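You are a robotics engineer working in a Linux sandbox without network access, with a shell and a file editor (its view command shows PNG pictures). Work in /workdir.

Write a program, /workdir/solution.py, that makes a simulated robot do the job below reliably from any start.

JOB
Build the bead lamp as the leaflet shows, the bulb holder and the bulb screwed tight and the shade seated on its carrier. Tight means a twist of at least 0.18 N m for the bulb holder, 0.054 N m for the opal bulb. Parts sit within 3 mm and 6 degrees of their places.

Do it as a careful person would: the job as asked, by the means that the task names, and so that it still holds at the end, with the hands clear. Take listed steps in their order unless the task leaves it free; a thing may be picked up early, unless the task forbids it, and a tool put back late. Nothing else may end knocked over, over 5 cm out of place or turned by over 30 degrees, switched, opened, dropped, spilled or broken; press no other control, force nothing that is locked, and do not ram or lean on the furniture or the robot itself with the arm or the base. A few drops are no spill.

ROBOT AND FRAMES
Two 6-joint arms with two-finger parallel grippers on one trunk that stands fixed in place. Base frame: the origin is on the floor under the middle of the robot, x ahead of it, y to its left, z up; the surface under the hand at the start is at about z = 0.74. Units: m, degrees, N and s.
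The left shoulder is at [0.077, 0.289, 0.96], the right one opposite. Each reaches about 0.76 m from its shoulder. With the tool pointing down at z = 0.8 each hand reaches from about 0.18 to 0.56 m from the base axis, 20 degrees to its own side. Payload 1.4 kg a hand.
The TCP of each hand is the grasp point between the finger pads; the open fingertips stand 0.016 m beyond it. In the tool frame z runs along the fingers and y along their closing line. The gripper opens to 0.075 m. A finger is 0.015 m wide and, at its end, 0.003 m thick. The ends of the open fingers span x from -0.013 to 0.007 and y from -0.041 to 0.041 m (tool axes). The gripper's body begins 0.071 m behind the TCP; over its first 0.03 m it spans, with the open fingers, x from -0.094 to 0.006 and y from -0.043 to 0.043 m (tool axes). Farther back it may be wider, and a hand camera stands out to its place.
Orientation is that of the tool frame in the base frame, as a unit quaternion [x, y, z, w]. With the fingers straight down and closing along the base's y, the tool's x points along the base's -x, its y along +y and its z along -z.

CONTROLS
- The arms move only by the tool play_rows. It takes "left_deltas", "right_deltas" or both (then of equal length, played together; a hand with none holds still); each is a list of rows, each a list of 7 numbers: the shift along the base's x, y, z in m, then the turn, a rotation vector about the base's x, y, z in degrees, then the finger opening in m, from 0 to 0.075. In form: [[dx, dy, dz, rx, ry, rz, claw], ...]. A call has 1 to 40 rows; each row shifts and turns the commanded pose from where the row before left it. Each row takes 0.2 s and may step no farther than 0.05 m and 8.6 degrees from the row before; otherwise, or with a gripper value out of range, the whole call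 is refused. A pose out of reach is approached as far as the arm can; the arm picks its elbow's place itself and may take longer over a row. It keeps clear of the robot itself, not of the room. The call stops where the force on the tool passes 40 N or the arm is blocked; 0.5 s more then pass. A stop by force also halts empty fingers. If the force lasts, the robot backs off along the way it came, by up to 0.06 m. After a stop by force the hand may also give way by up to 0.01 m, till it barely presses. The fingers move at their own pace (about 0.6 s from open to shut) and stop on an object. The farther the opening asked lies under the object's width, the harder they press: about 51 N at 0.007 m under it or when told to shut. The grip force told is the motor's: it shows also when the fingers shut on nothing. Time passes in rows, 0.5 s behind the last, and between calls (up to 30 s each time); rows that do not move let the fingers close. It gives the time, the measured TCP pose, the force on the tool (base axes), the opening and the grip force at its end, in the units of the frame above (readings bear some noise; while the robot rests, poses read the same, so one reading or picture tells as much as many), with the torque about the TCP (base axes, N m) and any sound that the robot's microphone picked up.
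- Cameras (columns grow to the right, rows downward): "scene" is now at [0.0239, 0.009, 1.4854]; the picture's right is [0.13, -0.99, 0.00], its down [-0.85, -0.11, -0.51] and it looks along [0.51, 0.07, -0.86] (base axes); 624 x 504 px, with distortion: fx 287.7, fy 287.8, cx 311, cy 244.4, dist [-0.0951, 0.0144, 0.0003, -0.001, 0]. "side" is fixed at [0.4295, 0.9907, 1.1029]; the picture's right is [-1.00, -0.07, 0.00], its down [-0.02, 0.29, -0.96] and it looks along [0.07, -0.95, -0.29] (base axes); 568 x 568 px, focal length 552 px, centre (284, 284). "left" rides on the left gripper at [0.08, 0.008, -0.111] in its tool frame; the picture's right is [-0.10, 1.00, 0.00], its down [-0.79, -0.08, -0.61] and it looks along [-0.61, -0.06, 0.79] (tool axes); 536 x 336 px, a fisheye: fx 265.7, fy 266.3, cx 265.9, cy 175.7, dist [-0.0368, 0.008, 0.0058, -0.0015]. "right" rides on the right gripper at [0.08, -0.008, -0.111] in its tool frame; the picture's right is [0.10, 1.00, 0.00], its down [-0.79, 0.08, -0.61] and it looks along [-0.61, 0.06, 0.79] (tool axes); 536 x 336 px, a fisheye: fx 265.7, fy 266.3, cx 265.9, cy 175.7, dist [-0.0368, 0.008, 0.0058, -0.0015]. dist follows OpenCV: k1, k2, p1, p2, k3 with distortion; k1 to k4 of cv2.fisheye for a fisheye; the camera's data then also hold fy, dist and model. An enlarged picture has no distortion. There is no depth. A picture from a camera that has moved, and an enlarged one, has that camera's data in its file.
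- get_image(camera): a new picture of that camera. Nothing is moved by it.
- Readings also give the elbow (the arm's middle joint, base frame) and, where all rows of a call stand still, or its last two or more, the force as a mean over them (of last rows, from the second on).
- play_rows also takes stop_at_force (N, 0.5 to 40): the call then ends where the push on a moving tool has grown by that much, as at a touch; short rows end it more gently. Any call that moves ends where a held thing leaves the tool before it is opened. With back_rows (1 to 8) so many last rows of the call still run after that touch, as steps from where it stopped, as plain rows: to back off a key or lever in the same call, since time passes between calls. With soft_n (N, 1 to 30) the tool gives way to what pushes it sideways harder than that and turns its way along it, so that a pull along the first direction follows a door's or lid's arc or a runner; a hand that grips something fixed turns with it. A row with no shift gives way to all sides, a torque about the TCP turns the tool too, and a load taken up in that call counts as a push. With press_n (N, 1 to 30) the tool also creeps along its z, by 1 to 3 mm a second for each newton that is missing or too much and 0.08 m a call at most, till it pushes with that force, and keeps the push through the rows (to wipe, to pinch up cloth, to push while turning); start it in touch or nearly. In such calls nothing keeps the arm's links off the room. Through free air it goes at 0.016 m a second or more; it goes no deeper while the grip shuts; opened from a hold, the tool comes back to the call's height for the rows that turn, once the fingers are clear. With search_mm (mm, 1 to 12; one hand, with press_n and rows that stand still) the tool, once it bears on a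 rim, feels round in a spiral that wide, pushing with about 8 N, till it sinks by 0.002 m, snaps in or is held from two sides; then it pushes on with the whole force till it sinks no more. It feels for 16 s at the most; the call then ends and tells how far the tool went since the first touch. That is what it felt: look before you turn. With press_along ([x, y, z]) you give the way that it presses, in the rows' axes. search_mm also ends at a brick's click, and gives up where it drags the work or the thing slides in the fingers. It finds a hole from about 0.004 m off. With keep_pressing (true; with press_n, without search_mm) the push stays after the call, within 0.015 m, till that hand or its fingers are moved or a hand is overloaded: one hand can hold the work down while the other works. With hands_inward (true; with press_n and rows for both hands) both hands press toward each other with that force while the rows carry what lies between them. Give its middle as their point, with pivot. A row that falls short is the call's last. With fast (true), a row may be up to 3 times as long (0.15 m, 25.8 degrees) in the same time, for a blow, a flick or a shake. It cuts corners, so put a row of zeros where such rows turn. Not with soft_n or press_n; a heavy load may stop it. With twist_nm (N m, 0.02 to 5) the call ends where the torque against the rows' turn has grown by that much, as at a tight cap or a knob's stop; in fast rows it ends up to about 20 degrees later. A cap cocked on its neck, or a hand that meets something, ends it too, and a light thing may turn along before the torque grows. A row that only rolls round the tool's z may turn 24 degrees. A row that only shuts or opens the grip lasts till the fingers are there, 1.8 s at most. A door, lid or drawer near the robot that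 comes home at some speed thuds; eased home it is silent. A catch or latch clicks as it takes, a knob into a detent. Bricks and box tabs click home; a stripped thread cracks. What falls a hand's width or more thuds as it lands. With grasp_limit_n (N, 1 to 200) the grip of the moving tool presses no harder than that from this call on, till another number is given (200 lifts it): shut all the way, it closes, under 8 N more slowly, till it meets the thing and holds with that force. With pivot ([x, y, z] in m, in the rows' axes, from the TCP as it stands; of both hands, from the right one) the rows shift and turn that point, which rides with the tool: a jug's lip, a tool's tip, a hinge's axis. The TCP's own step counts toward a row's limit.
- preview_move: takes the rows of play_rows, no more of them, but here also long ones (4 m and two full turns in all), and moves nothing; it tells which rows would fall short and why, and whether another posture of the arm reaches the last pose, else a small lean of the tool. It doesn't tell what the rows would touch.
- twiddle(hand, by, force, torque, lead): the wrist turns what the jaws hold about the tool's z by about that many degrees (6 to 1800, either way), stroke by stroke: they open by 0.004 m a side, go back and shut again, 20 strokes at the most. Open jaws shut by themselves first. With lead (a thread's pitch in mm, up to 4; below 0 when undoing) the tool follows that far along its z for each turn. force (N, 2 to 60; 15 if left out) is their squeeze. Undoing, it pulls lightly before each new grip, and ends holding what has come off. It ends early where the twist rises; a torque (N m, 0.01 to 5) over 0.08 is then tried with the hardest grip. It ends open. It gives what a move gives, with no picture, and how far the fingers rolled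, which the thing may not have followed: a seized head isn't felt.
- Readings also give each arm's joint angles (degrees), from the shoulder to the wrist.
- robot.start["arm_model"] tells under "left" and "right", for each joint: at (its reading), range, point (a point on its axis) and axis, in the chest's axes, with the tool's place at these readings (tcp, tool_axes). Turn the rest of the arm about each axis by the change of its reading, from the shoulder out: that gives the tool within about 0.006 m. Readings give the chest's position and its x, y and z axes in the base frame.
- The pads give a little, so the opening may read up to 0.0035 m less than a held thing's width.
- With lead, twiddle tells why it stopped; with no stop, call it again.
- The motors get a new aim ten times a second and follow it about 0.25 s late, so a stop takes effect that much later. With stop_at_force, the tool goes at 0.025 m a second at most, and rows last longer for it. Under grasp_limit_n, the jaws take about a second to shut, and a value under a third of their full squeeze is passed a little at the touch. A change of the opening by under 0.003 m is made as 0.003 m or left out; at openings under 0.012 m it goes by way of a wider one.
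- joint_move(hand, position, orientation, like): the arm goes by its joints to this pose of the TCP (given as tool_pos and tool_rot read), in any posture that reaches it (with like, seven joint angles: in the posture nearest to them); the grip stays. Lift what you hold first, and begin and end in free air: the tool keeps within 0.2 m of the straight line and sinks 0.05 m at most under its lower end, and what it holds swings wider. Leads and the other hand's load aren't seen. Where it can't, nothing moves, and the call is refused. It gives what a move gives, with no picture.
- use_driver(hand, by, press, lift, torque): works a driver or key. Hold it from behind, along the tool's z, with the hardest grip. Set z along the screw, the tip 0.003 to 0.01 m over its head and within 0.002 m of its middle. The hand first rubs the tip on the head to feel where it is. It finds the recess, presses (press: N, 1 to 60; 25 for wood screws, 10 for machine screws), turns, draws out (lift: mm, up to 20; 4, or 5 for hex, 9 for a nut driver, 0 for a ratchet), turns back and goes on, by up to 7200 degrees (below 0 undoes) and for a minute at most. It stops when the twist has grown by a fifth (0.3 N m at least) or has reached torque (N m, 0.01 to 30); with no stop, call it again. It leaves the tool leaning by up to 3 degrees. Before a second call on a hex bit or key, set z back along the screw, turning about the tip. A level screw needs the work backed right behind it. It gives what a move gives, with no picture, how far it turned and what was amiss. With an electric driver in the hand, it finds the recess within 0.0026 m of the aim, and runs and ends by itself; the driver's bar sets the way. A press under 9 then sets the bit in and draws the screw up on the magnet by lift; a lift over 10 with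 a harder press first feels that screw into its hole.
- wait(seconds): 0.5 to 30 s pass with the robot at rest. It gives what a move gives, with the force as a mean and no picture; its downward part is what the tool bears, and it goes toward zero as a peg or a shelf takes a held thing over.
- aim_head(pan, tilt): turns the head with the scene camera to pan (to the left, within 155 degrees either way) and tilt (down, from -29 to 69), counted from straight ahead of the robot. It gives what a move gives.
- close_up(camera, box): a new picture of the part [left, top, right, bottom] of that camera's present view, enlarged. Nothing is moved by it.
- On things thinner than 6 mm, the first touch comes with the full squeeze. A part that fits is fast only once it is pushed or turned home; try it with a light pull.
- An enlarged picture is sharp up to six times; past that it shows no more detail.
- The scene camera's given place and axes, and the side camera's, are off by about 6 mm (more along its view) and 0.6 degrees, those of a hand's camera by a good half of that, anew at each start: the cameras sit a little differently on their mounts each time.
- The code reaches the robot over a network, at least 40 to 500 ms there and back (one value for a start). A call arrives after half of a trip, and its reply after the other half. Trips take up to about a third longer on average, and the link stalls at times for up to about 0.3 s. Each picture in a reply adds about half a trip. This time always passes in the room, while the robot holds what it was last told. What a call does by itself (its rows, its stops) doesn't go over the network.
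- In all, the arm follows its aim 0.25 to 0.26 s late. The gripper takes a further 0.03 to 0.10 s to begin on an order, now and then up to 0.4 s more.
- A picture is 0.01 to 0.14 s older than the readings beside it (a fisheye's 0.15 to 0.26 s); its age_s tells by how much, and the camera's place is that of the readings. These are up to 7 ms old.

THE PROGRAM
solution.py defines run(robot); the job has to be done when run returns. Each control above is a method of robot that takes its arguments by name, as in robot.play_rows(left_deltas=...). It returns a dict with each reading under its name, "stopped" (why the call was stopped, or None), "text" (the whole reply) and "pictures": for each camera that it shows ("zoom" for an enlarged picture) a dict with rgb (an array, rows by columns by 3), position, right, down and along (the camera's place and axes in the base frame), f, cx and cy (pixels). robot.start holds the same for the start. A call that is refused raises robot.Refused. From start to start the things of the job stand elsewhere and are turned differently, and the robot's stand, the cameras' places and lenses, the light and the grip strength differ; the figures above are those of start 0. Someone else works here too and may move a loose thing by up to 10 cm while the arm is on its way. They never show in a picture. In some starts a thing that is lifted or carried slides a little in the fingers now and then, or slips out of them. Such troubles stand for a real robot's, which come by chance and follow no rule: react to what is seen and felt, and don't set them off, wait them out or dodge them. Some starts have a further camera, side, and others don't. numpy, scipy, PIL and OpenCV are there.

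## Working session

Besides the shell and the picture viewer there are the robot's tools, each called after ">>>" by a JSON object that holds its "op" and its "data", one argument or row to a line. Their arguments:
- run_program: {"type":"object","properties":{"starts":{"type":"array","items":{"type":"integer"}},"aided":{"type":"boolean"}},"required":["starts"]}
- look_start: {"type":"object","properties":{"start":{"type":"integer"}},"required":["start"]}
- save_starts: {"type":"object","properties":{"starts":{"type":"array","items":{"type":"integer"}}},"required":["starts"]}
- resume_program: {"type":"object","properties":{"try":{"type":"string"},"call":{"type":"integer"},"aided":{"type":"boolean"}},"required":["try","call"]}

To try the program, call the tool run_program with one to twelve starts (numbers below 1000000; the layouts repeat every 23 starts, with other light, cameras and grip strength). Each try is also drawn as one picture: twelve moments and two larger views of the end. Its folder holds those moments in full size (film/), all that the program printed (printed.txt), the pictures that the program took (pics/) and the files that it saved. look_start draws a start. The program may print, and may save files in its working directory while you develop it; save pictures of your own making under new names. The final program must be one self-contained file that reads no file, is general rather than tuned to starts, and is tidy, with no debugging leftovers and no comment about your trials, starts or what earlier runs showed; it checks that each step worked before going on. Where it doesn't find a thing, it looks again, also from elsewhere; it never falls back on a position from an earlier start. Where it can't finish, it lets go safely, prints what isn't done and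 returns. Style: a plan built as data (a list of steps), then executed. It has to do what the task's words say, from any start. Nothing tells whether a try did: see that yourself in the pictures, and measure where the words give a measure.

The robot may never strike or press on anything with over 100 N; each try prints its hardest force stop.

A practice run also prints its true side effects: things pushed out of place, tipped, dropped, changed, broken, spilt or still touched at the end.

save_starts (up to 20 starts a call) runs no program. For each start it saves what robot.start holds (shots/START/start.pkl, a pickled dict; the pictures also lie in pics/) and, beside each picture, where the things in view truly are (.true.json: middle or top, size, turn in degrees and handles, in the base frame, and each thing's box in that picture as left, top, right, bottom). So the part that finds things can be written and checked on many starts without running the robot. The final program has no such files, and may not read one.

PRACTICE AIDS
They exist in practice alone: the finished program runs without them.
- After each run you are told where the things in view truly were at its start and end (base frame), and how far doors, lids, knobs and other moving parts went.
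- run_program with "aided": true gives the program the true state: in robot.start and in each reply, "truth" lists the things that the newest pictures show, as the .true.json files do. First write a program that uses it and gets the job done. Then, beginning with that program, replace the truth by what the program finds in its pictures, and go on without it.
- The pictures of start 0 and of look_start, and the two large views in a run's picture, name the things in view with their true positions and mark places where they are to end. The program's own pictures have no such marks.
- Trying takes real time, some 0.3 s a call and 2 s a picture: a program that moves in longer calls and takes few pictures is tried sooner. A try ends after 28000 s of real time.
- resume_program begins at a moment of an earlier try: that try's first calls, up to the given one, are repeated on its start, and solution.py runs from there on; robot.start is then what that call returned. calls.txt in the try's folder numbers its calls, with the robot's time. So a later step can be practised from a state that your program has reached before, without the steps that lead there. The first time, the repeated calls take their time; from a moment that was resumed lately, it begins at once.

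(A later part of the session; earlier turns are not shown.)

```bash
cd /workdir; wc -l src/*.py exp/dev.py exp/watchdog.py; cat src/a_geom.py src/b_view.py src/c_shapes.py
```

```text
   84 src/a_geom.py
  100 src/b_view.py
  144 src/c_shapes.py
  194 src/d_fit.py
  282 src/e_arm.py
  124 src/f_room.py
  179 src/g_look.py
  229 src/h_scene.py
  136 src/i_grasp.py
  118 src/j_plan.py
  146 src/k_skills.py
   30 src/l_screw.py
   76 exp/dev.py
    4 exp/watchdog.py
 1846 total
import copy
import itertools
import math
from functools import cache, cached_property
import numpy as np
import cv2
from scipy import ndimage
from scipy.spatial import ConvexHull
from scipy.spatial.transform import Rotation

X, Y, UP = np.eye(3)
TABLE = 0.74


def unit(v):
    v = np.asarray(v, float)
    return v / np.maximum(np.linalg.norm(v, axis=-1, keepdims=True), 1e-12)


def rot(v):
    """Rotation matrices of rotation vectors (radians)."""
    v = np.asarray(v, float)
    return Rotation.from_rotvec(v.reshape(-1, 3)).as_matrix().reshape(v.shape + (3,))


def about(axis, angles):
    return rot(np.multiply.outer(angles, axis))


def rotvec(R):
    return Rotation.from_matrix(R.reshape(-1, 3, 3)).as_rotvec().reshape(R.shape[:-1])


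def pose(R=np.eye(3), p=np.zeros(3)):
    T = np.zeros(np.broadcast_shapes(np.shape(R)[:-2], np.shape(p)[:-1]) + (4, 4))
    T[..., :3, :3], T[..., :3, 3], T[..., 3, 3] = R, p, 1
    return T


def inv(T):
    R = np.swapaxes(T[..., :3, :3], -1, -2)
    return pose(R, -(R @ T[..., :3, 3:])[..., 0])


def apply(T, points):
    if T.ndim == 2:
        return np.asarray(points) @ T[:3, :3].T + T[:3, 3]
    return np.asarray(points) @ np.swapaxes(T[..., :3, :3], -1, -2) + T[..., None, :3, 3]


def shifted(T, shift):
    return pose(p=shift) @ T


def turned(T, R, point):
    """T turned by R about a point."""
    return pose(R, point - R @ point) @ T


def gap(A, B):
    """The shift and the turn that lead from pose A to pose B."""
    return np.r_[B[:3, 3] - A[:3, 3], rotvec(B[:3, :3] @ A[:3, :3].T)]


def line(A, B, count):
    """Poses on the straight way from A to B."""
    way = np.outer(np.linspace(0, 1, count), gap(A, B))
    return pose(rot(way[:, 3:]) @ A[:3, :3], A[:3, 3] + way[:, :3])


def angle(a, b):
    return math.degrees(math.acos(np.clip(unit(a) @ unit(b), -1, 1)))


def turn_onto(a, b):
    """The least rotation that takes direction a to b."""
    axis = np.cross(a, b)
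    if np.linalg.norm(axis) < 1e-9:
        axis = np.cross(a, [0.6, 0.8, 0.0])
    return rot(unit(axis) * math.radians(angle(a, b)))


class Trouble(Exception):
    """A step did not go as planned."""
from a_geom import *


# Log RGB to tones: brightness, red over green, green over blue.
TONES = np.array([[1 / 3, 2, 0], [1 / 3, -2, 2], [1 / 3, 0, -2]], np.float32)
EDGE = 0.025
# The range of each colour's tones, counted from the table's, just inside its outline.
COLOURS = {
    "brass": ((-1.1, 0.3, 0.7), (0.1, 0.8, 1.7)),
    "foot": ((-1.1, 0.42, 0.35), (0.0, 0.75, 0.85)),
    "blue": ((-1.0, -1.0, -1.4), (0.0, -0.22, -0.5)),
    "cream": ((-0.4, -0.08, -0.05), (0.6, 0.12, 0.22)),
    "red": ((-1.1, 0.5, -0.15), (-0.1, 1.6, 0.22)),
    "green": ((-1.0, -0.95, 0.05), (0.1, -0.28, 0.45)),
    "rope": ((-1.0, 0.18, 0.28), (-0.1, 0.42, 0.6)),
    "walnut": ((-1.3, 0.2, 0.15), (-0.35, 0.48, 0.45)),
    "black": ((-1.7, -0.08, -0.2), (-0.7, 0.15, 0.12)),
    "opal": ((-0.4, -0.15, -0.32), (0.7, 0.05, 0.03)),
    "glass": ((-1.5, -0.15, -0.32), (0.7, 0.14, 0.16)),
    "steel": ((-0.9, -0.1, -0.15), (0.1, 0.15, 0.15)),
    "hole": ((-2.5, -1.5, -1.5), (-0.4, 2.0, 1.5)),
    "robot": ((-2.0, -0.3, -0.55), (-0.6, 0.08, 0.0)),
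}
# How far (m) gloss or a rough surface can move the edge that shows from the true outline.
BLUR = {"blue": 0.0016, "red": 0.001, "green": 0.0008, "rope": 0.0006}


def likeness(tones, colour):
    """How well tones suit a colour, from 0 to 1."""
    low, high = np.float32(COLOURS[colour])
    excess = np.maximum(np.maximum(low - tones, tones - high), 0) / np.float32([0.25, 0.12, 0.16])
    return np.exp(-0.5 * (excess ** 2).sum(-1))


class View:
    """A picture together with its camera. T maps camera axes to the world."""

    def __init__(self, picture, name="scene"):
        self.name = name
        self.rgb = np.ascontiguousarray(picture["rgb"], np.uint8)
        self.height, self.width = self.rgb.shape[:2]
        R = np.array([picture["right"], picture["down"], picture["along"]], float).T
        self.T = pose(Rotation.from_matrix(R).as_matrix(), picture["position"])
        self.f = float(picture["f"])
        self.focal = np.array([self.f, picture.get("fy", self.f)], float)
        self.centre = np.array([picture["cx"], picture["cy"]], float) - 0.5
        self.model = picture.get("model") if "dist" in picture else None
        self.dist = np.array(picture.get("dist", []), float)
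        self.image = cv2.GaussianBlur(self.rgb.astype(np.float32), (0, 0), 0.6) + 12
        self.table, self.maps = np.zeros(3, np.float32), {}

    def tones(self, colours):
        """Colours of this picture as tones, counted from the table's."""
        return np.log(colours) @ TONES - self.table

    def pixels(self, Pc):
        """Pixels of points given in the camera's axes."""
        xy = Pc[..., :2] / np.maximum(Pc[..., 2:], 1e-3)
        if self.model == "fisheye":
            r = np.maximum(np.linalg.norm(Pc[..., :2], axis=-1, keepdims=True), 1e-9)
            t = np.minimum(np.arctan2(r, Pc[..., 2:]), 1.5)
            xy = Pc[..., :2] / r * t * np.polyval(np.r_[self.dist[::-1], 1.0], t * t)
        elif self.model:
            k1, k2, p1, p2, k3 = self.dist
            x, y = xy[..., 0], xy[..., 1]
            r2 = np.minimum(x * x + y * y, 4.0)
            s = 1 + r2 * (k1 + r2 * (k2 + r2 * k3))
            xy = np.stack([x * s + 2 * p1 * x * y + p2 * (r2 + 2 * x * x),
                           y * s + 2 * p2 * x * y + p1 * (r2 + 2 * y * y)], -1)
        return xy * self.focal + self.centre

    def project(self, P):
        return self.pixels(apply(inv(self.T), P))

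    def inside(self, uv, margin=0.0):
        return ((uv[..., 0] >= margin) & (uv[..., 0] <= self.width - 1 - margin)
                & (uv[..., 1] >= margin) & (uv[..., 1] <= self.height - 1 - margin))

    def cut(self, points, margin):
        """The part of this view that shows the points."""
        uv, size = self.project(points), np.array([self.width, self.height])
        low = np.clip(uv.min(0) - margin, 0, size - 16).astype(int)
        high = np.clip(uv.max(0) + margin, low + 16, size).astype(int)
        part = copy.copy(self)
        part.image = self.image[low[1]:high[1], low[0]:high[0]]
        part.centre, (part.width, part.height), part.maps = self.centre - low, high - low, {}
        return part

    def map(self, shrink, kind):
        """The shrunk picture's "tones", their slopes "x" and "y", or their likeness to a colour."""
        if (shrink, kind) not in self.maps:
            if kind == "tones":
                small = cv2.resize(self.image, None, fx=1 / shrink, fy=1 / shrink, interpolation=cv2.INTER_AREA)
                result = self.tones(cv2.GaussianBlur(small, (0, 0), 0.9))
            elif kind in ("x", "y"):
                result = cv2.Sobel(self.map(shrink, "tones"), -1, int(kind == "x"), int(kind == "y"), scale=0.125)
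            else:
                result = likeness(self.map(shrink, "tones"), kind).astype(np.float32)
            self.maps[shrink, kind] = result
        return self.maps[shrink, kind]
from b_view import *


class Piece:
    """A convex piece of a thing, or (with facing) a flat mark on one such as a hole."""

    def __init__(self, points, colour, coarse=None, facing=None):
        self.points, self.colour, self.facing = np.asarray(points, float), colour, facing
        self.middle = (self.points.min(0) + self.points.max(0)) / 2
        self.radius = np.linalg.norm(self.points - self.middle, axis=1).max()
        if facing is None:
            self.hull = ConvexHull(self.points if coarse is None else coarse)
            self.planes = np.unique(self.hull.equations.round(5), axis=0)

    def moved(self, T):
        coarse = apply(T, self.hull.points) if self.facing is None else None
        return Piece(apply(T, self.points), self.colour, coarse, None if self.facing is None else T[:3, :3] @ self.facing)

    def dots(self):
        """Points spread evenly over its surface."""
        corners = self.hull.points[self.hull.simplices]
        dense = np.vstack([(corners * t + np.roll(corners, 1, 1) * (1 - t)).reshape(-1, 3) for t in np.arange(8) / 8])
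        apart, chosen = np.linalg.norm(dense - self.middle, axis=1) + 1, []
        while apart.max() > max(0.008, 0.2 * self.radius):
            chosen.append(dense[apart.argmax()])
            apart = np.minimum(apart, np.linalg.norm(dense - chosen[-1], axis=1))
        return np.array(chosen)

    def hides(self, eye, points, margin):
        """Which of the points this piece, grown by margin, hides from the eye."""
        n, d = self.planes[:, :3], self.planes[:, 3] - margin
        rays = points - eye
        speed = rays @ n.T
        t = -(n @ eye + d) / np.where(np.abs(speed) < 1e-12, 1e-12, speed)
        enter = np.where(speed < 0, t, 0.0).max(1)
        leave = np.where(speed >= 0, t, 1.0).min(1)
        return enter < np.minimum(leave, 1.0)


def rings(profile, count):
    a = np.arange(count) * 2 * np.pi / count
    return np.array([[r * c, r * s, z] for r, z in profile
                     for c, s in zip(np.cos(a), np.sin(a))]) / 1000


def lathe(profile, colour):
    """A turned piece from (radius, height) pairs in mm."""
    few = list(profile[::max(1, len(profile) // 7)]) + [profile[-1]]
    return Piece(rings(profile, 72), colour, rings(few, 16))


def disc(radius, z, colour, facing=1):
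    return Piece(rings([(radius, z)], 72), colour, facing=np.array([0.0, 0.0, facing]))


def prism(outline, low, high, colour, turn=0.0):
    """An (x, z) outline in mm drawn out along y, then turned about z by degrees."""
    points = np.array([[x, y, z] for x, z in outline for y in (low, high)]) / 1000
    return Piece(points @ rot(UP * np.radians(turn)).T, colour)


def oval(radius, half, z, power, count=33):
    a = np.linspace(-np.pi / 2, np.pi / 2, count)
    r, h = np.abs(np.cos(a)), np.abs(np.sin(a))
    s = (r ** power + h ** power) ** (-1 / power)
    return list(zip(np.maximum(radius * r * s, 0.01), z + half * np.sin(a) * s))


class Thing:
    """A rigid thing: its pieces, its pose T, and how unsure (m) its place is."""

    def __init__(self, name, pieces, T=None):
        self.name, self.pieces, self.doubt = name, pieces, 0.003
        self.T = np.eye(4) if T is None else T.copy()
        corners = np.vstack([p.points for p in pieces])
        self.middle = (corners.min(0) + corners.max(0)) / 2
        self.radius = np.linalg.norm(corners - self.middle, axis=1).max()

    @cached_property
    def dots(self):
        return np.vstack([piece.dots() for piece in self.pieces if piece.facing is None])

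    def distance(self, points, far=0.06):
        """How far the points lie outside it, up to far."""
        local = apply(inv(self.T), points)
        result = np.full(len(local), far)
        for piece in self.pieces:
            if piece.facing is None:
                near = ((local - piece.middle) ** 2).sum(1) < (piece.radius + far) ** 2
                if near.any():
                    outside = (local[near] @ piece.planes[:, :3].T + piece.planes[:, 3]).max(1)
                    result[near] = np.minimum(result[near], outside)
        return result

    def hides(self, eye, points, margin):
        eye, points = (apply(inv(self.T), p) for p in (eye, points))
        return np.any([piece.hides(eye, points, margin) for piece in self.pieces if piece.facing is None], 0)

    @property
    def centre(self):
        return apply(self.T, self.middle)

    @property
    def axis(self):
        return self.T[:3, 2]

    def at(self, z):
        """The point of its axis at this height (m) over its lower end."""
        return self.T[:3, 3] + z * self.T[:3, 2]


def bead(colour, radius, height):
    t = np.sin(np.linspace(-np.pi / 2, np.pi / 2, 29))
    r = (radius - 0.2) * (0.75 - 0.14 * t * t + 0.25 * np.sqrt(1 - np.abs(t) ** 4.7))
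    return [lathe(list(zip(r, height / 2 * (1 + t))), colour),
            disc(5.45, height - 1.5, "hole"), disc(5.45, 1.5, "hole", -1)]


def carrier():
    pieces = [lathe([(13, 0), (13, 14.4), (12.3, 15.1)], "brass"), disc(5.3, 14.9, "hole")]
    for turn in (0, 90, 180, 270):
        pieces += [prism([(10, 0), (82.8, 0), (82.8, 2.6), (10, 2.6)], -3.9, 3.9, "brass", turn),
                   prism([(79.8, 2.6), (82.8, 0), (87, 12.6), (84, 13.1)], -3.9, 3.9, "brass", turn)]
    return pieces


BEADS = ("blue", "cream", "red", "green")
# Each part stands on its z = 0, with z along its axis.
SHAPES = {
    "foot": [lathe([(64.8, 0), (65.8, 1), (65.8, 17), (64.3, 18.5), (8, 22)], "foot"),
             lathe([(4.85, 22), (4.85, 169), (3.9, 170)], "brass")],
    "blue": bead("blue", 29, 38),
    "cream": bead("cream", 26, 33),
    "red": bead("red", 23, 29),
    "green": bead("green", 20, 24),
    "carrier": carrier(),
    "holder": [lathe([(10.3, 0), (13.3, 5.9), (13.3, 12.2)], "brass"), lathe([(13.1, 12.2), (13.1, 42)], "black"),
               disc(5.3, 0.9, "hole", -1), disc(7.25, 40.3, "hole")],
    "bulb": [lathe(oval(22.4, 22.4, 47.5, 2), "glass"), lathe([(7, 16.8), (8.9, 19.8), (12.4, 31)], "glass"),
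             lathe([(3.5, 0), (6.7, 3), (6.7, 16.8)], "steel")],
    "shade": [lathe([(77.2, 0), (78.3, 2), (26.7, 116.4)], "rope"),
              lathe([(24, 116.4), (26.7, 130), (24.7, 132)], "rope"), disc(22.6, 132, "hole")],
    "block": [prism([(-30, 0), (30, 0), (30, 22), (-30, 22)], -30, 30, "walnut"), disc(7.5, 22, "hole")],
}
```

```bash
cd /workdir; cat src/d_fit.py src/e_arm.py
```

```text
from c_shapes import *


def outline(view, thing, others=(), spacing=5.0, most=90):
    """Visible edge points of a thing: world points, pixels, outward normals, colour names."""
    M = inv(view.T) @ thing.T
    eye = inv(M)[:3, 3]
    found = []
    for piece in thing.pieces:
        if piece.colour is None or piece.facing is not None and piece.facing @ unit(eye - piece.middle) < 0.2:
            continue
        Pc = apply(M, piece.points)
        if Pc[:, 2].min() < 0.012:
            continue
        ring = cv2.convexHull((1000 * Pc[:, :2] / Pc[:, 2:]).astype(np.float32), returnPoints=False)[:, 0]
        ring = np.r_[ring, ring[0]]
        uv = view.pixels(Pc[ring])
        length = np.r_[0, np.cumsum(np.linalg.norm(np.diff(uv, axis=0), axis=1) + 1e-9)]
        count = int(np.clip(length[-1] / spacing, 8, most))
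        s = (np.arange(count) + 0.37) * length[-1] / count
        P, before, after = (np.stack([np.interp(s + d, length, piece.points[ring, k], period=length[-1])
                                      for k in range(3)], 1) for d in (0, -1.5, 1.5))
        tangent = view.pixels(apply(M, after)) - view.pixels(apply(M, before))
        normal = tangent[:, ::-1] * [1, -1] / (np.linalg.norm(tangent, axis=1, keepdims=True) + 1e-9)
        keep = view.inside(view.pixels(apply(M, P)), 4)
        for other in thing.pieces:
            if other is not piece and other.facing is None:
                mark = piece.facing is not None
                keep &= ~other.hides(eye, P + 0.002 * piece.facing if mark else P, -0.0001 if mark else 0.0004)
        found.append((P[keep], normal[keep], np.full(keep.sum(), piece.colour, object)))
    if not found:
        return np.zeros((0, 3)), np.zeros((0, 2)), np.zeros((0, 2)), np.zeros(0, object)
    P, normal, colour = (np.concatenate(part) for part in zip(*found))
    P = apply(thing.T, P)
    keep = np.ones(len(P), bool)
    rays = P - view.T[:3, 3]
    rays /= np.linalg.norm(rays, axis=1, keepdims=True)
    for other in others:
        if other is thing:
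            continue
        back = inv(other.T)
        for piece in other.pieces:
            if piece.facing is None:
                towards = apply(other.T, piece.middle) - view.T[:3, 3]
                near = keep & (towards @ towards - (rays @ towards) ** 2 < (piece.radius + 0.004) ** 2)
                if near.any():
                    margin = 0.0015 if piece.colour in ("robot", None) else 0.0005
                    keep[near] = ~piece.hides(apply(back, view.T[:3, 3]), apply(back, P[near]), margin)
    return P[keep], view.project(P[keep]), normal[keep], colour[keep]


def sample(image, uv):
    uv = uv.astype(np.float32)
    flat = uv.reshape(len(uv), -1, 2)
    out = cv2.remap(image, flat[..., 0], flat[..., 1], cv2.INTER_LINEAR, borderMode=cv2.BORDER_REPLICATE)
    return out.reshape(uv.shape[:-1] + image.shape[2:])


def snap(view, uv, normal, colour, reach, inset):
    """For each edge point: the offset (px) of the likeliest edge along its normal, and its quality.

    The thing's own colour is looked for inset pixels inside the edge."""
    half = int(reach) + inset + 4
    s = np.arange(-half, half + 1.0)
    tangent = normal[:, ::-1] * [1, -1]
    line = uv[:, None] + s[None, :, None] * normal[:, None]
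    colours = np.mean([sample(view.image, line + k * tangent[:, None]) for k in (-2, -1, 0, 1, 2)], 0)
    slope = ndimage.gaussian_filter1d(colours, 1.0, axis=1, order=1)
    slope = slope / colours.mean(1, keepdims=True) @ TONES
    edge = np.where((colour == "hole")[:, None], slope[..., 0].clip(0), np.linalg.norm(slope, axis=2))
    within = view.tones(np.roll(ndimage.uniform_filter1d(colours, 3, axis=1), inset, axis=1))
    quality = edge / (edge + EDGE)
    for name in set(colour):
        quality[colour == name] *= likeness(within[colour == name], name)
    peak = (edge >= np.roll(edge, 1, 1)) & (edge > np.roll(edge, -1, 1)) & (np.abs(s) <= reach + 0.5)
    best = np.argmax(peak * quality * np.exp(-0.5 * (s / reach) ** 2), 1).clip(1, 2 * half - 1)
    rows = np.arange(len(uv))
    a, b, c = (edge[rows, best + k] for k in (-1, 0, 1))
    offset = s[best] + np.clip(0.5 * (a - c) / np.minimum(a - 2 * b + c, -1e-9), -0.5, 0.5)
    return offset, (peak * quality)[rows, best]


def slide(view, uv, normal, colour, reach):
    """The shift (px) of a whole outline that fits the picture best, and its score."""
    k = 1.5 ** max(0, math.ceil(math.log(reach / 20, 1.5)))
    n = int(reach / k) + 1
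    size = (2 * n + 1, 2 * n + 1)
    total = np.zeros(size)
    step = max(1, len(uv) // 120)
    for p, d, name in zip(((uv + 0.5) / k - 0.5)[::step], normal[::step], colour[::step]):
        ex, ey = (cv2.getRectSubPix(view.map(k, kind), size, tuple(p)) for kind in "xy")
        across, along = (np.linalg.norm(ex * a + ey * b, axis=2) for a, b in (d, (-d[1], d[0])))
        edge = np.maximum(across - along, 0)
        total += edge / (edge + EDGE) * cv2.getRectSubPix(view.map(k, name), size, tuple(p - 2 * d))
    total /= len(uv[::step])
    gy, gx = np.mgrid[-n:n + 1, -n:n + 1]
    i = np.argmax(total * (1 - 0.15 * (gx * gx + gy * gy) / n ** 2))
    return np.array([gx.flat[i], gy.flat[i]]) * k, total.flat[i]


class Free:
    """Views and things that may shift and turn together about a point, with this covariance."""

    def __init__(self, members, point, cov):
        self.members, self.point, self.cov = members, np.array(point, float), cov
        self.basis = np.linalg.cholesky(cov + 1e-14 * np.eye(6))
        self.x = np.zeros(6)

    def move(self, dx):
        self.x += dx
        step = self.basis @ dx
        for member in self.members:
            member.T = shifted(turned(member.T, rot(step[3:]), self.point), step[:3])
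        self.point = self.point + step[:3]


def spread(shift, turn, axes=np.eye(3)):
    """The covariance of a pose that is unsure by so many m and degrees along the axes."""
    basis = np.kron(np.eye(2), axes) * np.r_[np.broadcast_to(shift, 3), np.radians(np.broadcast_to(turn, 3))]
    return basis @ basis.T


def edge_rows(view, thing, frees, P, normal):
    """How the edge points move along their normals (px) with each freedom."""
    uv = view.project(P)
    g = np.stack([((view.project(P + 1e-5 * e) - uv) * normal).sum(1) for e in np.eye(3)], 1) / 1e-5
    rows = []
    for free in frees:
        sign = any(m is thing for m in free.members) - any(m is view for m in free.members)
        rows.append(sign * np.c_[g, np.cross(P - free.point, g)] @ free.basis)
    return np.hstack(rows), np.linalg.norm(g, axis=1)


def fit(pairs, frees, others=(), search=0.0, reaches=(0.004, 0.002, 0.001, 0.0006)):
    """Move the freedoms till each (view, thing) pair's outline lies on the picture's edges.

    With search (m), each outline is first slid to its best place that near. Gives for
    each pair the share of its outline that was met, and the number of its points."""
    for reach in ([search] if search else []) + list(reaches):
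        sliding = search and reach == search
        J, r, w, scale, spans = [], [], [], [], []
        for view, thing in pairs:
            P, uv, normal, colour = outline(view, thing, others)
            spans.append(len(P) if len(P) >= 8 else 0)
            if not spans[-1]:
                continue
            rows, gain = edge_rows(view, thing, frees, P, normal)
            gain = np.median(gain)
            blur = np.array([min(BLUR.get(name, 0.0) * gain, 2.5) for name in colour])
            if sliding:
                shift, score = slide(view, uv, normal, colour, reach * gain)
                offset, quality = normal @ shift, np.full(len(P), score)
                width = max(2.0, 0.15 * reach * gain)
            else:
                pixels = float(np.clip(reach * gain, 2.5, 40))
                offset, quality = snap(view, uv, normal, colour, pixels, max(3, int(0.0017 * gain)))
                offset += 0.5 * blur * (thing.name in BEADS)
                width = pixels / 3
            noise = np.hypot(math.hypot(0.35, 0.00012 * gain), 0.7 * blur) * max(1.0, math.sqrt(len(P) / 25))
            J.append(rows)
            r.append(offset)
            w.append(np.c_[quality, noise ** -2])
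            scale.append(np.hypot(width, blur))
        if not J:
            return [(0.0, 0)] * len(pairs)
        J, r, w, scale = np.vstack(J), np.concatenate(r), np.vstack(w), np.concatenate(scale)
        x = np.concatenate([free.x for free in frees])
        dx = np.zeros(len(x))
        for widen in (8, 4, 2, 1, 1, 0.7) if sliding else (2, 1, 1, 0.7):
            weight = w[:, 0] ** 2 * w[:, 1] / (1 + ((r - J @ dx) / (scale * widen)) ** 2) ** 2
            H = (J.T * weight) @ J + np.eye(len(x))
            dx = np.linalg.solve(H, (J.T * weight) @ r - x)
        cov = np.linalg.inv(H)
        for i, free in enumerate(frees):
            free.move(dx[6 * i:6 * i + 6])
            free.cov = free.basis @ cov[6 * i:6 * i + 6, 6 * i:6 * i + 6] @ free.basis.T
    met = (w[:, 0] > 0.3) & (np.abs(r - J @ dx) < np.maximum(1.2 * scale, 1.0))
    return [(float(part.mean()) if len(part) else 0.0, len(part)) for part in np.split(met, np.cumsum(spans)[:-1])]


def ranked(views, thing, poses, others, search, inertia=0.0):
    """The poses in the order of how well the thing's outline, slid by up to search (m), fits the views.

    With inertia, those that are turned least from its present pose are preferred."""
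    scores, trial = -inertia * np.linalg.norm(rotvec(poses[:, :3, :3] @ thing.T[:3, :3].T), axis=1), copy.copy(thing)
    others = [other for other in others if other is not thing]
    for view in views:
        gain = view.f / np.linalg.norm(apply(poses[0], thing.middle) - view.T[:3, 3])
        view = view.cut(apply(poses, thing.dots).reshape(-1, 3), 1.5 * search * gain + 12)
        for i, trial.T in enumerate(poses):
            P, uv, normal, colour = outline(view, trial, others, max(4.0, 0.003 * gain))
            if len(P) >= 10:
                scores[i] += (slide(view, uv, normal, colour, max(2.0, search * gain))[1] - 0.25) * len(P)
    return poses[np.argsort(-scores)]
from d_fit import *

UPPER_ARM, FOREARM, WRIST = np.array([0, 0, 0.264]), np.array([0.245, 0, 0.06]), np.array([0.074, 0, 0])
TOOL = np.array([0.044, 0, 0.1663])
TOOL_AXES = np.array([[0, 0, 1], [0, 1, 0], [-1, 0, 0.0]])
LOWEST, HIGHEST = np.radians([[-110, -60, -66, -85, -76, -114], [110, 112, 76, 85, 76, 114]])
FRICTION = np.radians([0.22, 0.58, 0.38, 0.33, 0.42, 0.42])
STIFFNESS = np.array([80, 80, 80, 9, 10, 10.0])
OPEN = 0.075


def chain(q):
    """Tool poses for joint angles q, with a point on and the direction of each joint's axis.

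    All is counted from the point of the first axis that lies level with the shoulder."""
    R1 = about(UP, q[..., 0])
    R2, R3, R4 = (R1 @ about(Y, q[..., 1:k].sum(-1)) for k in (2, 3, 4))
    R5 = R4 @ about(UP, q[..., 4])
    R = R5 @ about(X, q[..., 5]) @ TOOL_AXES
    shoulder = 0.02 * R1[..., 0]
    elbow = shoulder + R2 @ UPPER_ARM
    cuff = elbow + R3 @ FOREARM
    wrist = cuff + R4 @ WRIST
    points = np.stack([0 * wrist, shoulder, elbow, cuff, wrist, wrist], -2)
    axes = np.stack([R1[..., 2], R1[..., 1], R1[..., 1], R1[..., 1], R4[..., 2], R5[..., 0]], -2)
    return pose(R, wrist + R @ TOOL), points, axes


def joints(T):
    """The joint angles of tool poses; those out of reach come with a straight elbow."""
    wrist = T[..., :3, 3] - T[..., :3, :3] @ TOOL
    q1 = np.arctan2(wrist[..., 1], wrist[..., 0])
    Q = about(UP, -q1) @ T[..., :3, :3] @ TOOL_AXES.T
    pitch = np.arctan2(-Q[..., 2, 0], Q[..., 0, 0])
    out = np.hypot(wrist[..., 0], wrist[..., 1]) - 0.02 - WRIST[0] * np.cos(pitch)
    up = wrist[..., 2] + WRIST[0] * np.sin(pitch)
    a, b = UPPER_ARM[2], np.linalg.norm(FOREARM)
    bend = np.arccos(np.clip((out * out + up * up - a * a - b * b) / (2 * a * b), -1, 1))
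    q2 = np.arctan2(out, up) - np.arctan2(b * np.sin(bend), a + b * np.cos(bend))
    q3 = bend - math.atan2(FOREARM[0], FOREARM[2])
    return np.stack([q1, q2, q3, pitch - q2 - q3, np.arcsin(np.clip(Q[..., 1, 0], -1, 1)),
                     np.arctan2(-Q[..., 1, 2], Q[..., 1, 1])], -1)


def levers(q):
    """The lever (m) of the hand's weight about each joint."""
    T, points, axes = chain(q)
    middle = T[..., :3, 3] + T[..., :3, :3] @ [-0.03, 0, -0.085]
    return (np.cross(middle[..., None, :] - points, -UP) * axes).sum(-1)


class Calibration:
    """A Kalman filter for how an arm truly stands against what its motors read.

    Its rows: the base's and the tool's misplacement, and for each joint an offset,
    a sag under weight, a backlash, and a rest that holds only near the last look."""

    SPREAD = np.array([[0.009, 0.009, 0.007, 0.015, 0.02, 0.015],
                       [0.0015, 0.0015, 0.0015, 0.007, 0.007, 0.007],
                       np.radians([1.5, 1.5, 1.5, 1.8, 1.8, 3.0]),
                       np.radians([0.0, 2.0, 2.0, 3.0, 3.0, 3.0]),
                       np.radians([0.1, 0.05, 0.05, 0.06, 0.08, 0.1]),
                       np.radians([0.1, 0.1, 0.12, 0.18, 0.18, 0.2])])

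    def __init__(self, origin):
        self.origin = origin
        self.x = np.zeros((6, 6))
        self.x[4, 0] = -math.radians(0.2)
        self.P = np.diag(self.SPREAD.ravel() ** 2)

    @property
    def base(self):
        return self.origin @ pose(rot(self.x[0, 3:]), self.x[0, :3])

    @property
    def tool(self):
        return pose(rot(self.x[1, 3:]), self.x[1, :3])

    def errors(self, q, sense):
        """How far the links stand from the motors, which last turned in this sense."""
        return self.x[2] + self.x[3] * levers(q) + self.x[4] * sense + self.x[5]

    def angles(self, motors, sense):
        return motors + self.errors(motors + self.errors(motors, sense), sense)

    def forward(self, q):
        return self.base @ chain(q)[0] @ self.tool

    def inverse(self, T):
        return joints(inv(self.base) @ T @ inv(self.tool))

    def rates(self, q, sense):
        """How the tool shifts and turns with each of the filter's values."""
        T, points, axes = chain(q)
        turns = np.r_[np.cross(axes, T[:3, 3] - points).T, axes.T]
        base = np.eye(6)
        base[:3, 3:] = np.cross(np.eye(3), T[:3, 3]).T
        H = np.hstack([base, np.kron(np.eye(2), T[:3, :3]), turns, turns * levers(q), turns * sense, turns])
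        return np.kron(np.eye(2), self.base[:3, :3]) @ H

    def age(self, travel):
        """Let the local rest fade as the joints travel so many radians."""
        keep = np.ones((6, 6))
        keep[5] = math.exp(-travel / 0.5 - 0.03)
        self.x *= keep
        keep = keep.ravel()
        self.P = self.P * np.outer(keep, keep) + np.diag((1 - keep ** 2) * self.SPREAD.ravel() ** 2)

    def doubt(self, motors, sense):
        H = self.rates(self.angles(motors, sense), sense)
        return H @ self.P @ H.T

    def learn(self, motors, sense, T, cov):
        """Take in that the tool was seen at T, with this remaining covariance."""
        H = self.rates(self.angles(motors, sense), sense)
        S = H @ self.P @ H.T
        K = self.P @ H.T @ np.linalg.inv(S)
        for _ in range(3):
            self.x += (K @ gap(self.forward(self.angles(motors, sense)), T)).reshape(6, 6)
        self.P = self.P - K @ (S - cov) @ K.T


def finger_pieces(opening):
    """The gripper in tool axes: sections (z, x from, x to, thickness) in mm."""
    sections = [(16.9, -5.8, 3.1, 0.1), (13, -12.2, 6.7, 0.2), (-28, -39.3, 8.4, 10),
                (-46, -60, 8.4, 17.7), (-54, -94, 8.4, 21), (-71, -94, 8.4, 26)]
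    pieces = [prism([(-94, -71), (8, -71), (8, -101), (-94, -101)], -45, 45, None),
              prism([(-80, -101), (-8, -101), (-8, -220), (-80, -220)], -38, 38, None)]
    for side in (1, -1):
        for part, colour in ((sections[:3], "robot"), (sections[2:4], "robot"), (sections[3:], None)):
            points = [[x, side * (500 * opening + 0.9 + y), z] for z, low, high, thick in part
                      for x, y in ((low, 0), (high, 0), (high, thick), (low, 2.5))]
            pieces.append(Piece(np.array(points) / 1000, colour))
    return pieces


class Arm:
    """One arm: where it truly is, what it holds, and its moves."""

    def __init__(self, robot, side):
        start = robot.start
        self.robot, self.side = robot, side
        chest = pose(Rotation.from_matrix(np.array(start["chest axes"]).T).as_matrix(), start["chest position"])
        points = start["arm_model"][side]["point"]
        self.origin = chest @ pose(p=[points[0][0], points[0][1], points[1][2]])
        self.model = Calibration(self.origin)
        self.read(start)
        self.command, self.sense, self.bias = self.motors.copy(), np.zeros(6), np.zeros(6)
        self.claw, self.push = OPEN, np.zeros(6)
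        self.mount = inv(self.reading) @ View(start["pictures"][side]).T
        self.held, self.grip, self.width = None, None, 0.0
        self.tone = None

    def read(self, reply):
        self.reading = pose(Rotation.from_quat(reply[self.side + "_tool_rot"]).as_matrix(),
                            reply[self.side + "_tool_pos"])
        self.motors = joints(inv(self.origin) @ self.reading)
        self.opening = reply[self.side + "_opening"]

    @property
    def q(self):
        return self.model.angles(self.motors, self.sense)

    @property
    def T(self):
        return self.model.forward(self.q)

    def solve(self, T):
        """Joint angles for tool poses, and the room (radians) that they leave to the joints' ends."""
        q = self.model.inverse(T)
        motors = q - self.model.x[2]
        return q, np.minimum(motors - LOWEST, HIGHEST - motors).min(-1)

    @property
    def hand(self):
        return Thing("hand", finger_pieces(self.opening), self.T)

    def carry(self):
        if self.held is not None:
            self.held.T = self.T @ self.grip

    def play(self, commands, rest=0, **options):
        """Send the motors through these angles, then stand for rest rows. Gives why it stopped."""
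        commands = np.vstack([self.command] + list(commands))
        commands = np.vstack([commands] + [commands[-1]] * rest)
        T, rows = self.origin @ chain(commands)[0], []
        for A, B in zip(T, T[1:]):
            step = gap(A, B) * [1, 1, 1, 180 / np.pi, 180 / np.pi, 180 / np.pi]
            parts = int(max(np.linalg.norm(step[:3]) / 0.049, np.linalg.norm(step[3:]) / 8.5)) + 1
            rows += [np.r_[step / parts, self.claw].round(6)] * parts
        before, stopped = self.motors, None
        for part in np.array_split(rows, math.ceil(len(rows) / 40)):
            reply = self.robot.play_rows(**{self.side + "_deltas": part.tolist()}, **options)
            self.read(reply)
            stopped = reply["stopped"]
            if stopped:
                break
        self.command = self.motors if stopped else commands[-1]
        self.model.age(np.abs(self.motors - before).max())
        self.carry()
        if self.held is not None and (self.opening < self.width - 0.008 or "left the tool" in (stopped or "")):
            thing, self.held = self.held, None
            raise Trouble("the %s slipped out of the fingers" % thing.name)
        return stopped

    def jacobian(self, q, point=None):
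        """How a point of the tool (the TCP if none) shifts and the tool turns with each joint."""
        T, points, axes = chain(q)
        point = T[:3, 3] if point is None else apply(inv(self.model.base), point)
        return np.kron(np.eye(2), self.model.base[:3, :3]) @ np.r_[np.cross(axes, point - points).T, axes.T]

    def follow(self, path, pace=1.0, push=None, free=True, rest=1, **options):
        """Move along a path of true joint angles, leading the motors by their friction and backlash.

        push is the force and torque that the tool comes to exert on the way. In free
        air the motors' lag at the end is noted, to be allowed for in the next move."""
        path = np.vstack([self.q, path])
        T = chain(path)[0]
        rows = np.max([np.linalg.norm(np.diff(T[:, :3, 3], axis=0), axis=1) / 0.036,
                       np.linalg.norm(rotvec(T[1:, :3, :3] @ np.swapaxes(T[:-1, :3, :3], 1, 2)), axis=1) / 0.1,
                       np.abs(np.diff(path, axis=0)).max(1) / 0.11], 0) / pace
        rows = np.r_[0, np.cumsum(rows + 1e-9)]
        old, new = self.push, self.push if push is None else np.r_[push, np.zeros(6 - len(push))]
        count = int(max(rows[-1], np.linalg.norm(new - old) / 1.5))
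        steps = np.ones(count + 1) if count < 2 else np.r_[0.5, np.ones(count), 0.5]
        times = np.cumsum(steps) / steps.sum()
        lag = self.command - self.motors - self.bias - old @ self.jacobian(path[0]) / STIFFNESS
        resting = (np.abs(lag) < 1.6 * FRICTION) & (old == new).all()
        aim, commands = path[0], []
        for time in times:
            q = np.array([np.interp(time * rows[-1], rows, path[:, j]) for j in range(6)])
            moves = (q - aim) * self.sense > np.where(resting, 0.0005, 0)
            moves |= np.abs(q - aim) > 0.0022
            resting &= ~moves
            self.sense, aim = np.where(moves, np.sign(q - aim), self.sense), np.where(moves, q, aim)
            lead = FRICTION * self.sense + (old + time * (new - old)) @ self.jacobian(q) / STIFFNESS
            commands.append(np.where(resting, self.command, aim - self.model.errors(aim, self.sense) + self.bias + lead))
        self.push = new
        stopped = self.play(commands, rest, **options)
        if free and not stopped:
            error = self.command - self.motors - lead - self.bias
            bias = self.bias + np.where(resting, 0, error - np.clip(error / 2, -0.0025, 0.0025))
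            self.bias = np.clip(bias, -0.02, 0.02)
            if np.abs(path[-1] - path[0]).max() > 0.3:
                self.command = self.command - (bias - self.bias)
        return stopped

    def move(self, T, pace=0.5, **options):
        """Move the tool straight to a pose."""
        q, spare = self.solve(line(self.T, T, 12)[1:])
        if spare.min() < -0.045:
            raise Trouble("a place is out of the %s arm's reach" % self.side)
        return self.follow(q, pace, **options)

    def settle(self, T, within=0.0007, point=None):
        """Bring a point of the tool over its place at pose T. Each joint that moves adds
        an error of its own, so as few as will do are moved."""
        weights = np.array([1, 1, 0.3, 0.04, 0.04, 0.015])
        point = pose(p=np.zeros(3) if point is None else apply(inv(self.T), point))
        for _ in range(5):
            q, now = self.q, self.T @ point
            miss = weights * gap(now, T @ point)
            if np.linalg.norm(miss) < within:
                break
            if np.linalg.norm(miss) > 0.005:
                self.move(T, 0.4)
                continue
            J = weights[:, None] * self.jacobian(q, now[:3, 3])
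            best, step = 0.8 * miss @ miss, None
            for used in itertools.product((0, 1), repeat=6):
                noise = (J * used * 0.3 * (FRICTION + 0.003)) ** 2
                dq = np.linalg.solve((J * used).T @ (J * used) + 1e-5 * np.eye(6), (J * used).T @ miss)
                expected = ((miss - J @ dq) ** 2).sum() + noise.sum()
                if expected < best:
                    best, step = expected, dq
            if step is None:
                break
            self.follow([q + step], 0.3)

    def set_claw(self, opening, force=None):
        self.claw = float(np.clip(opening, 0, OPEN))
        return self.play([], 1, **({"grasp_limit_n": force} if force else {}))
```

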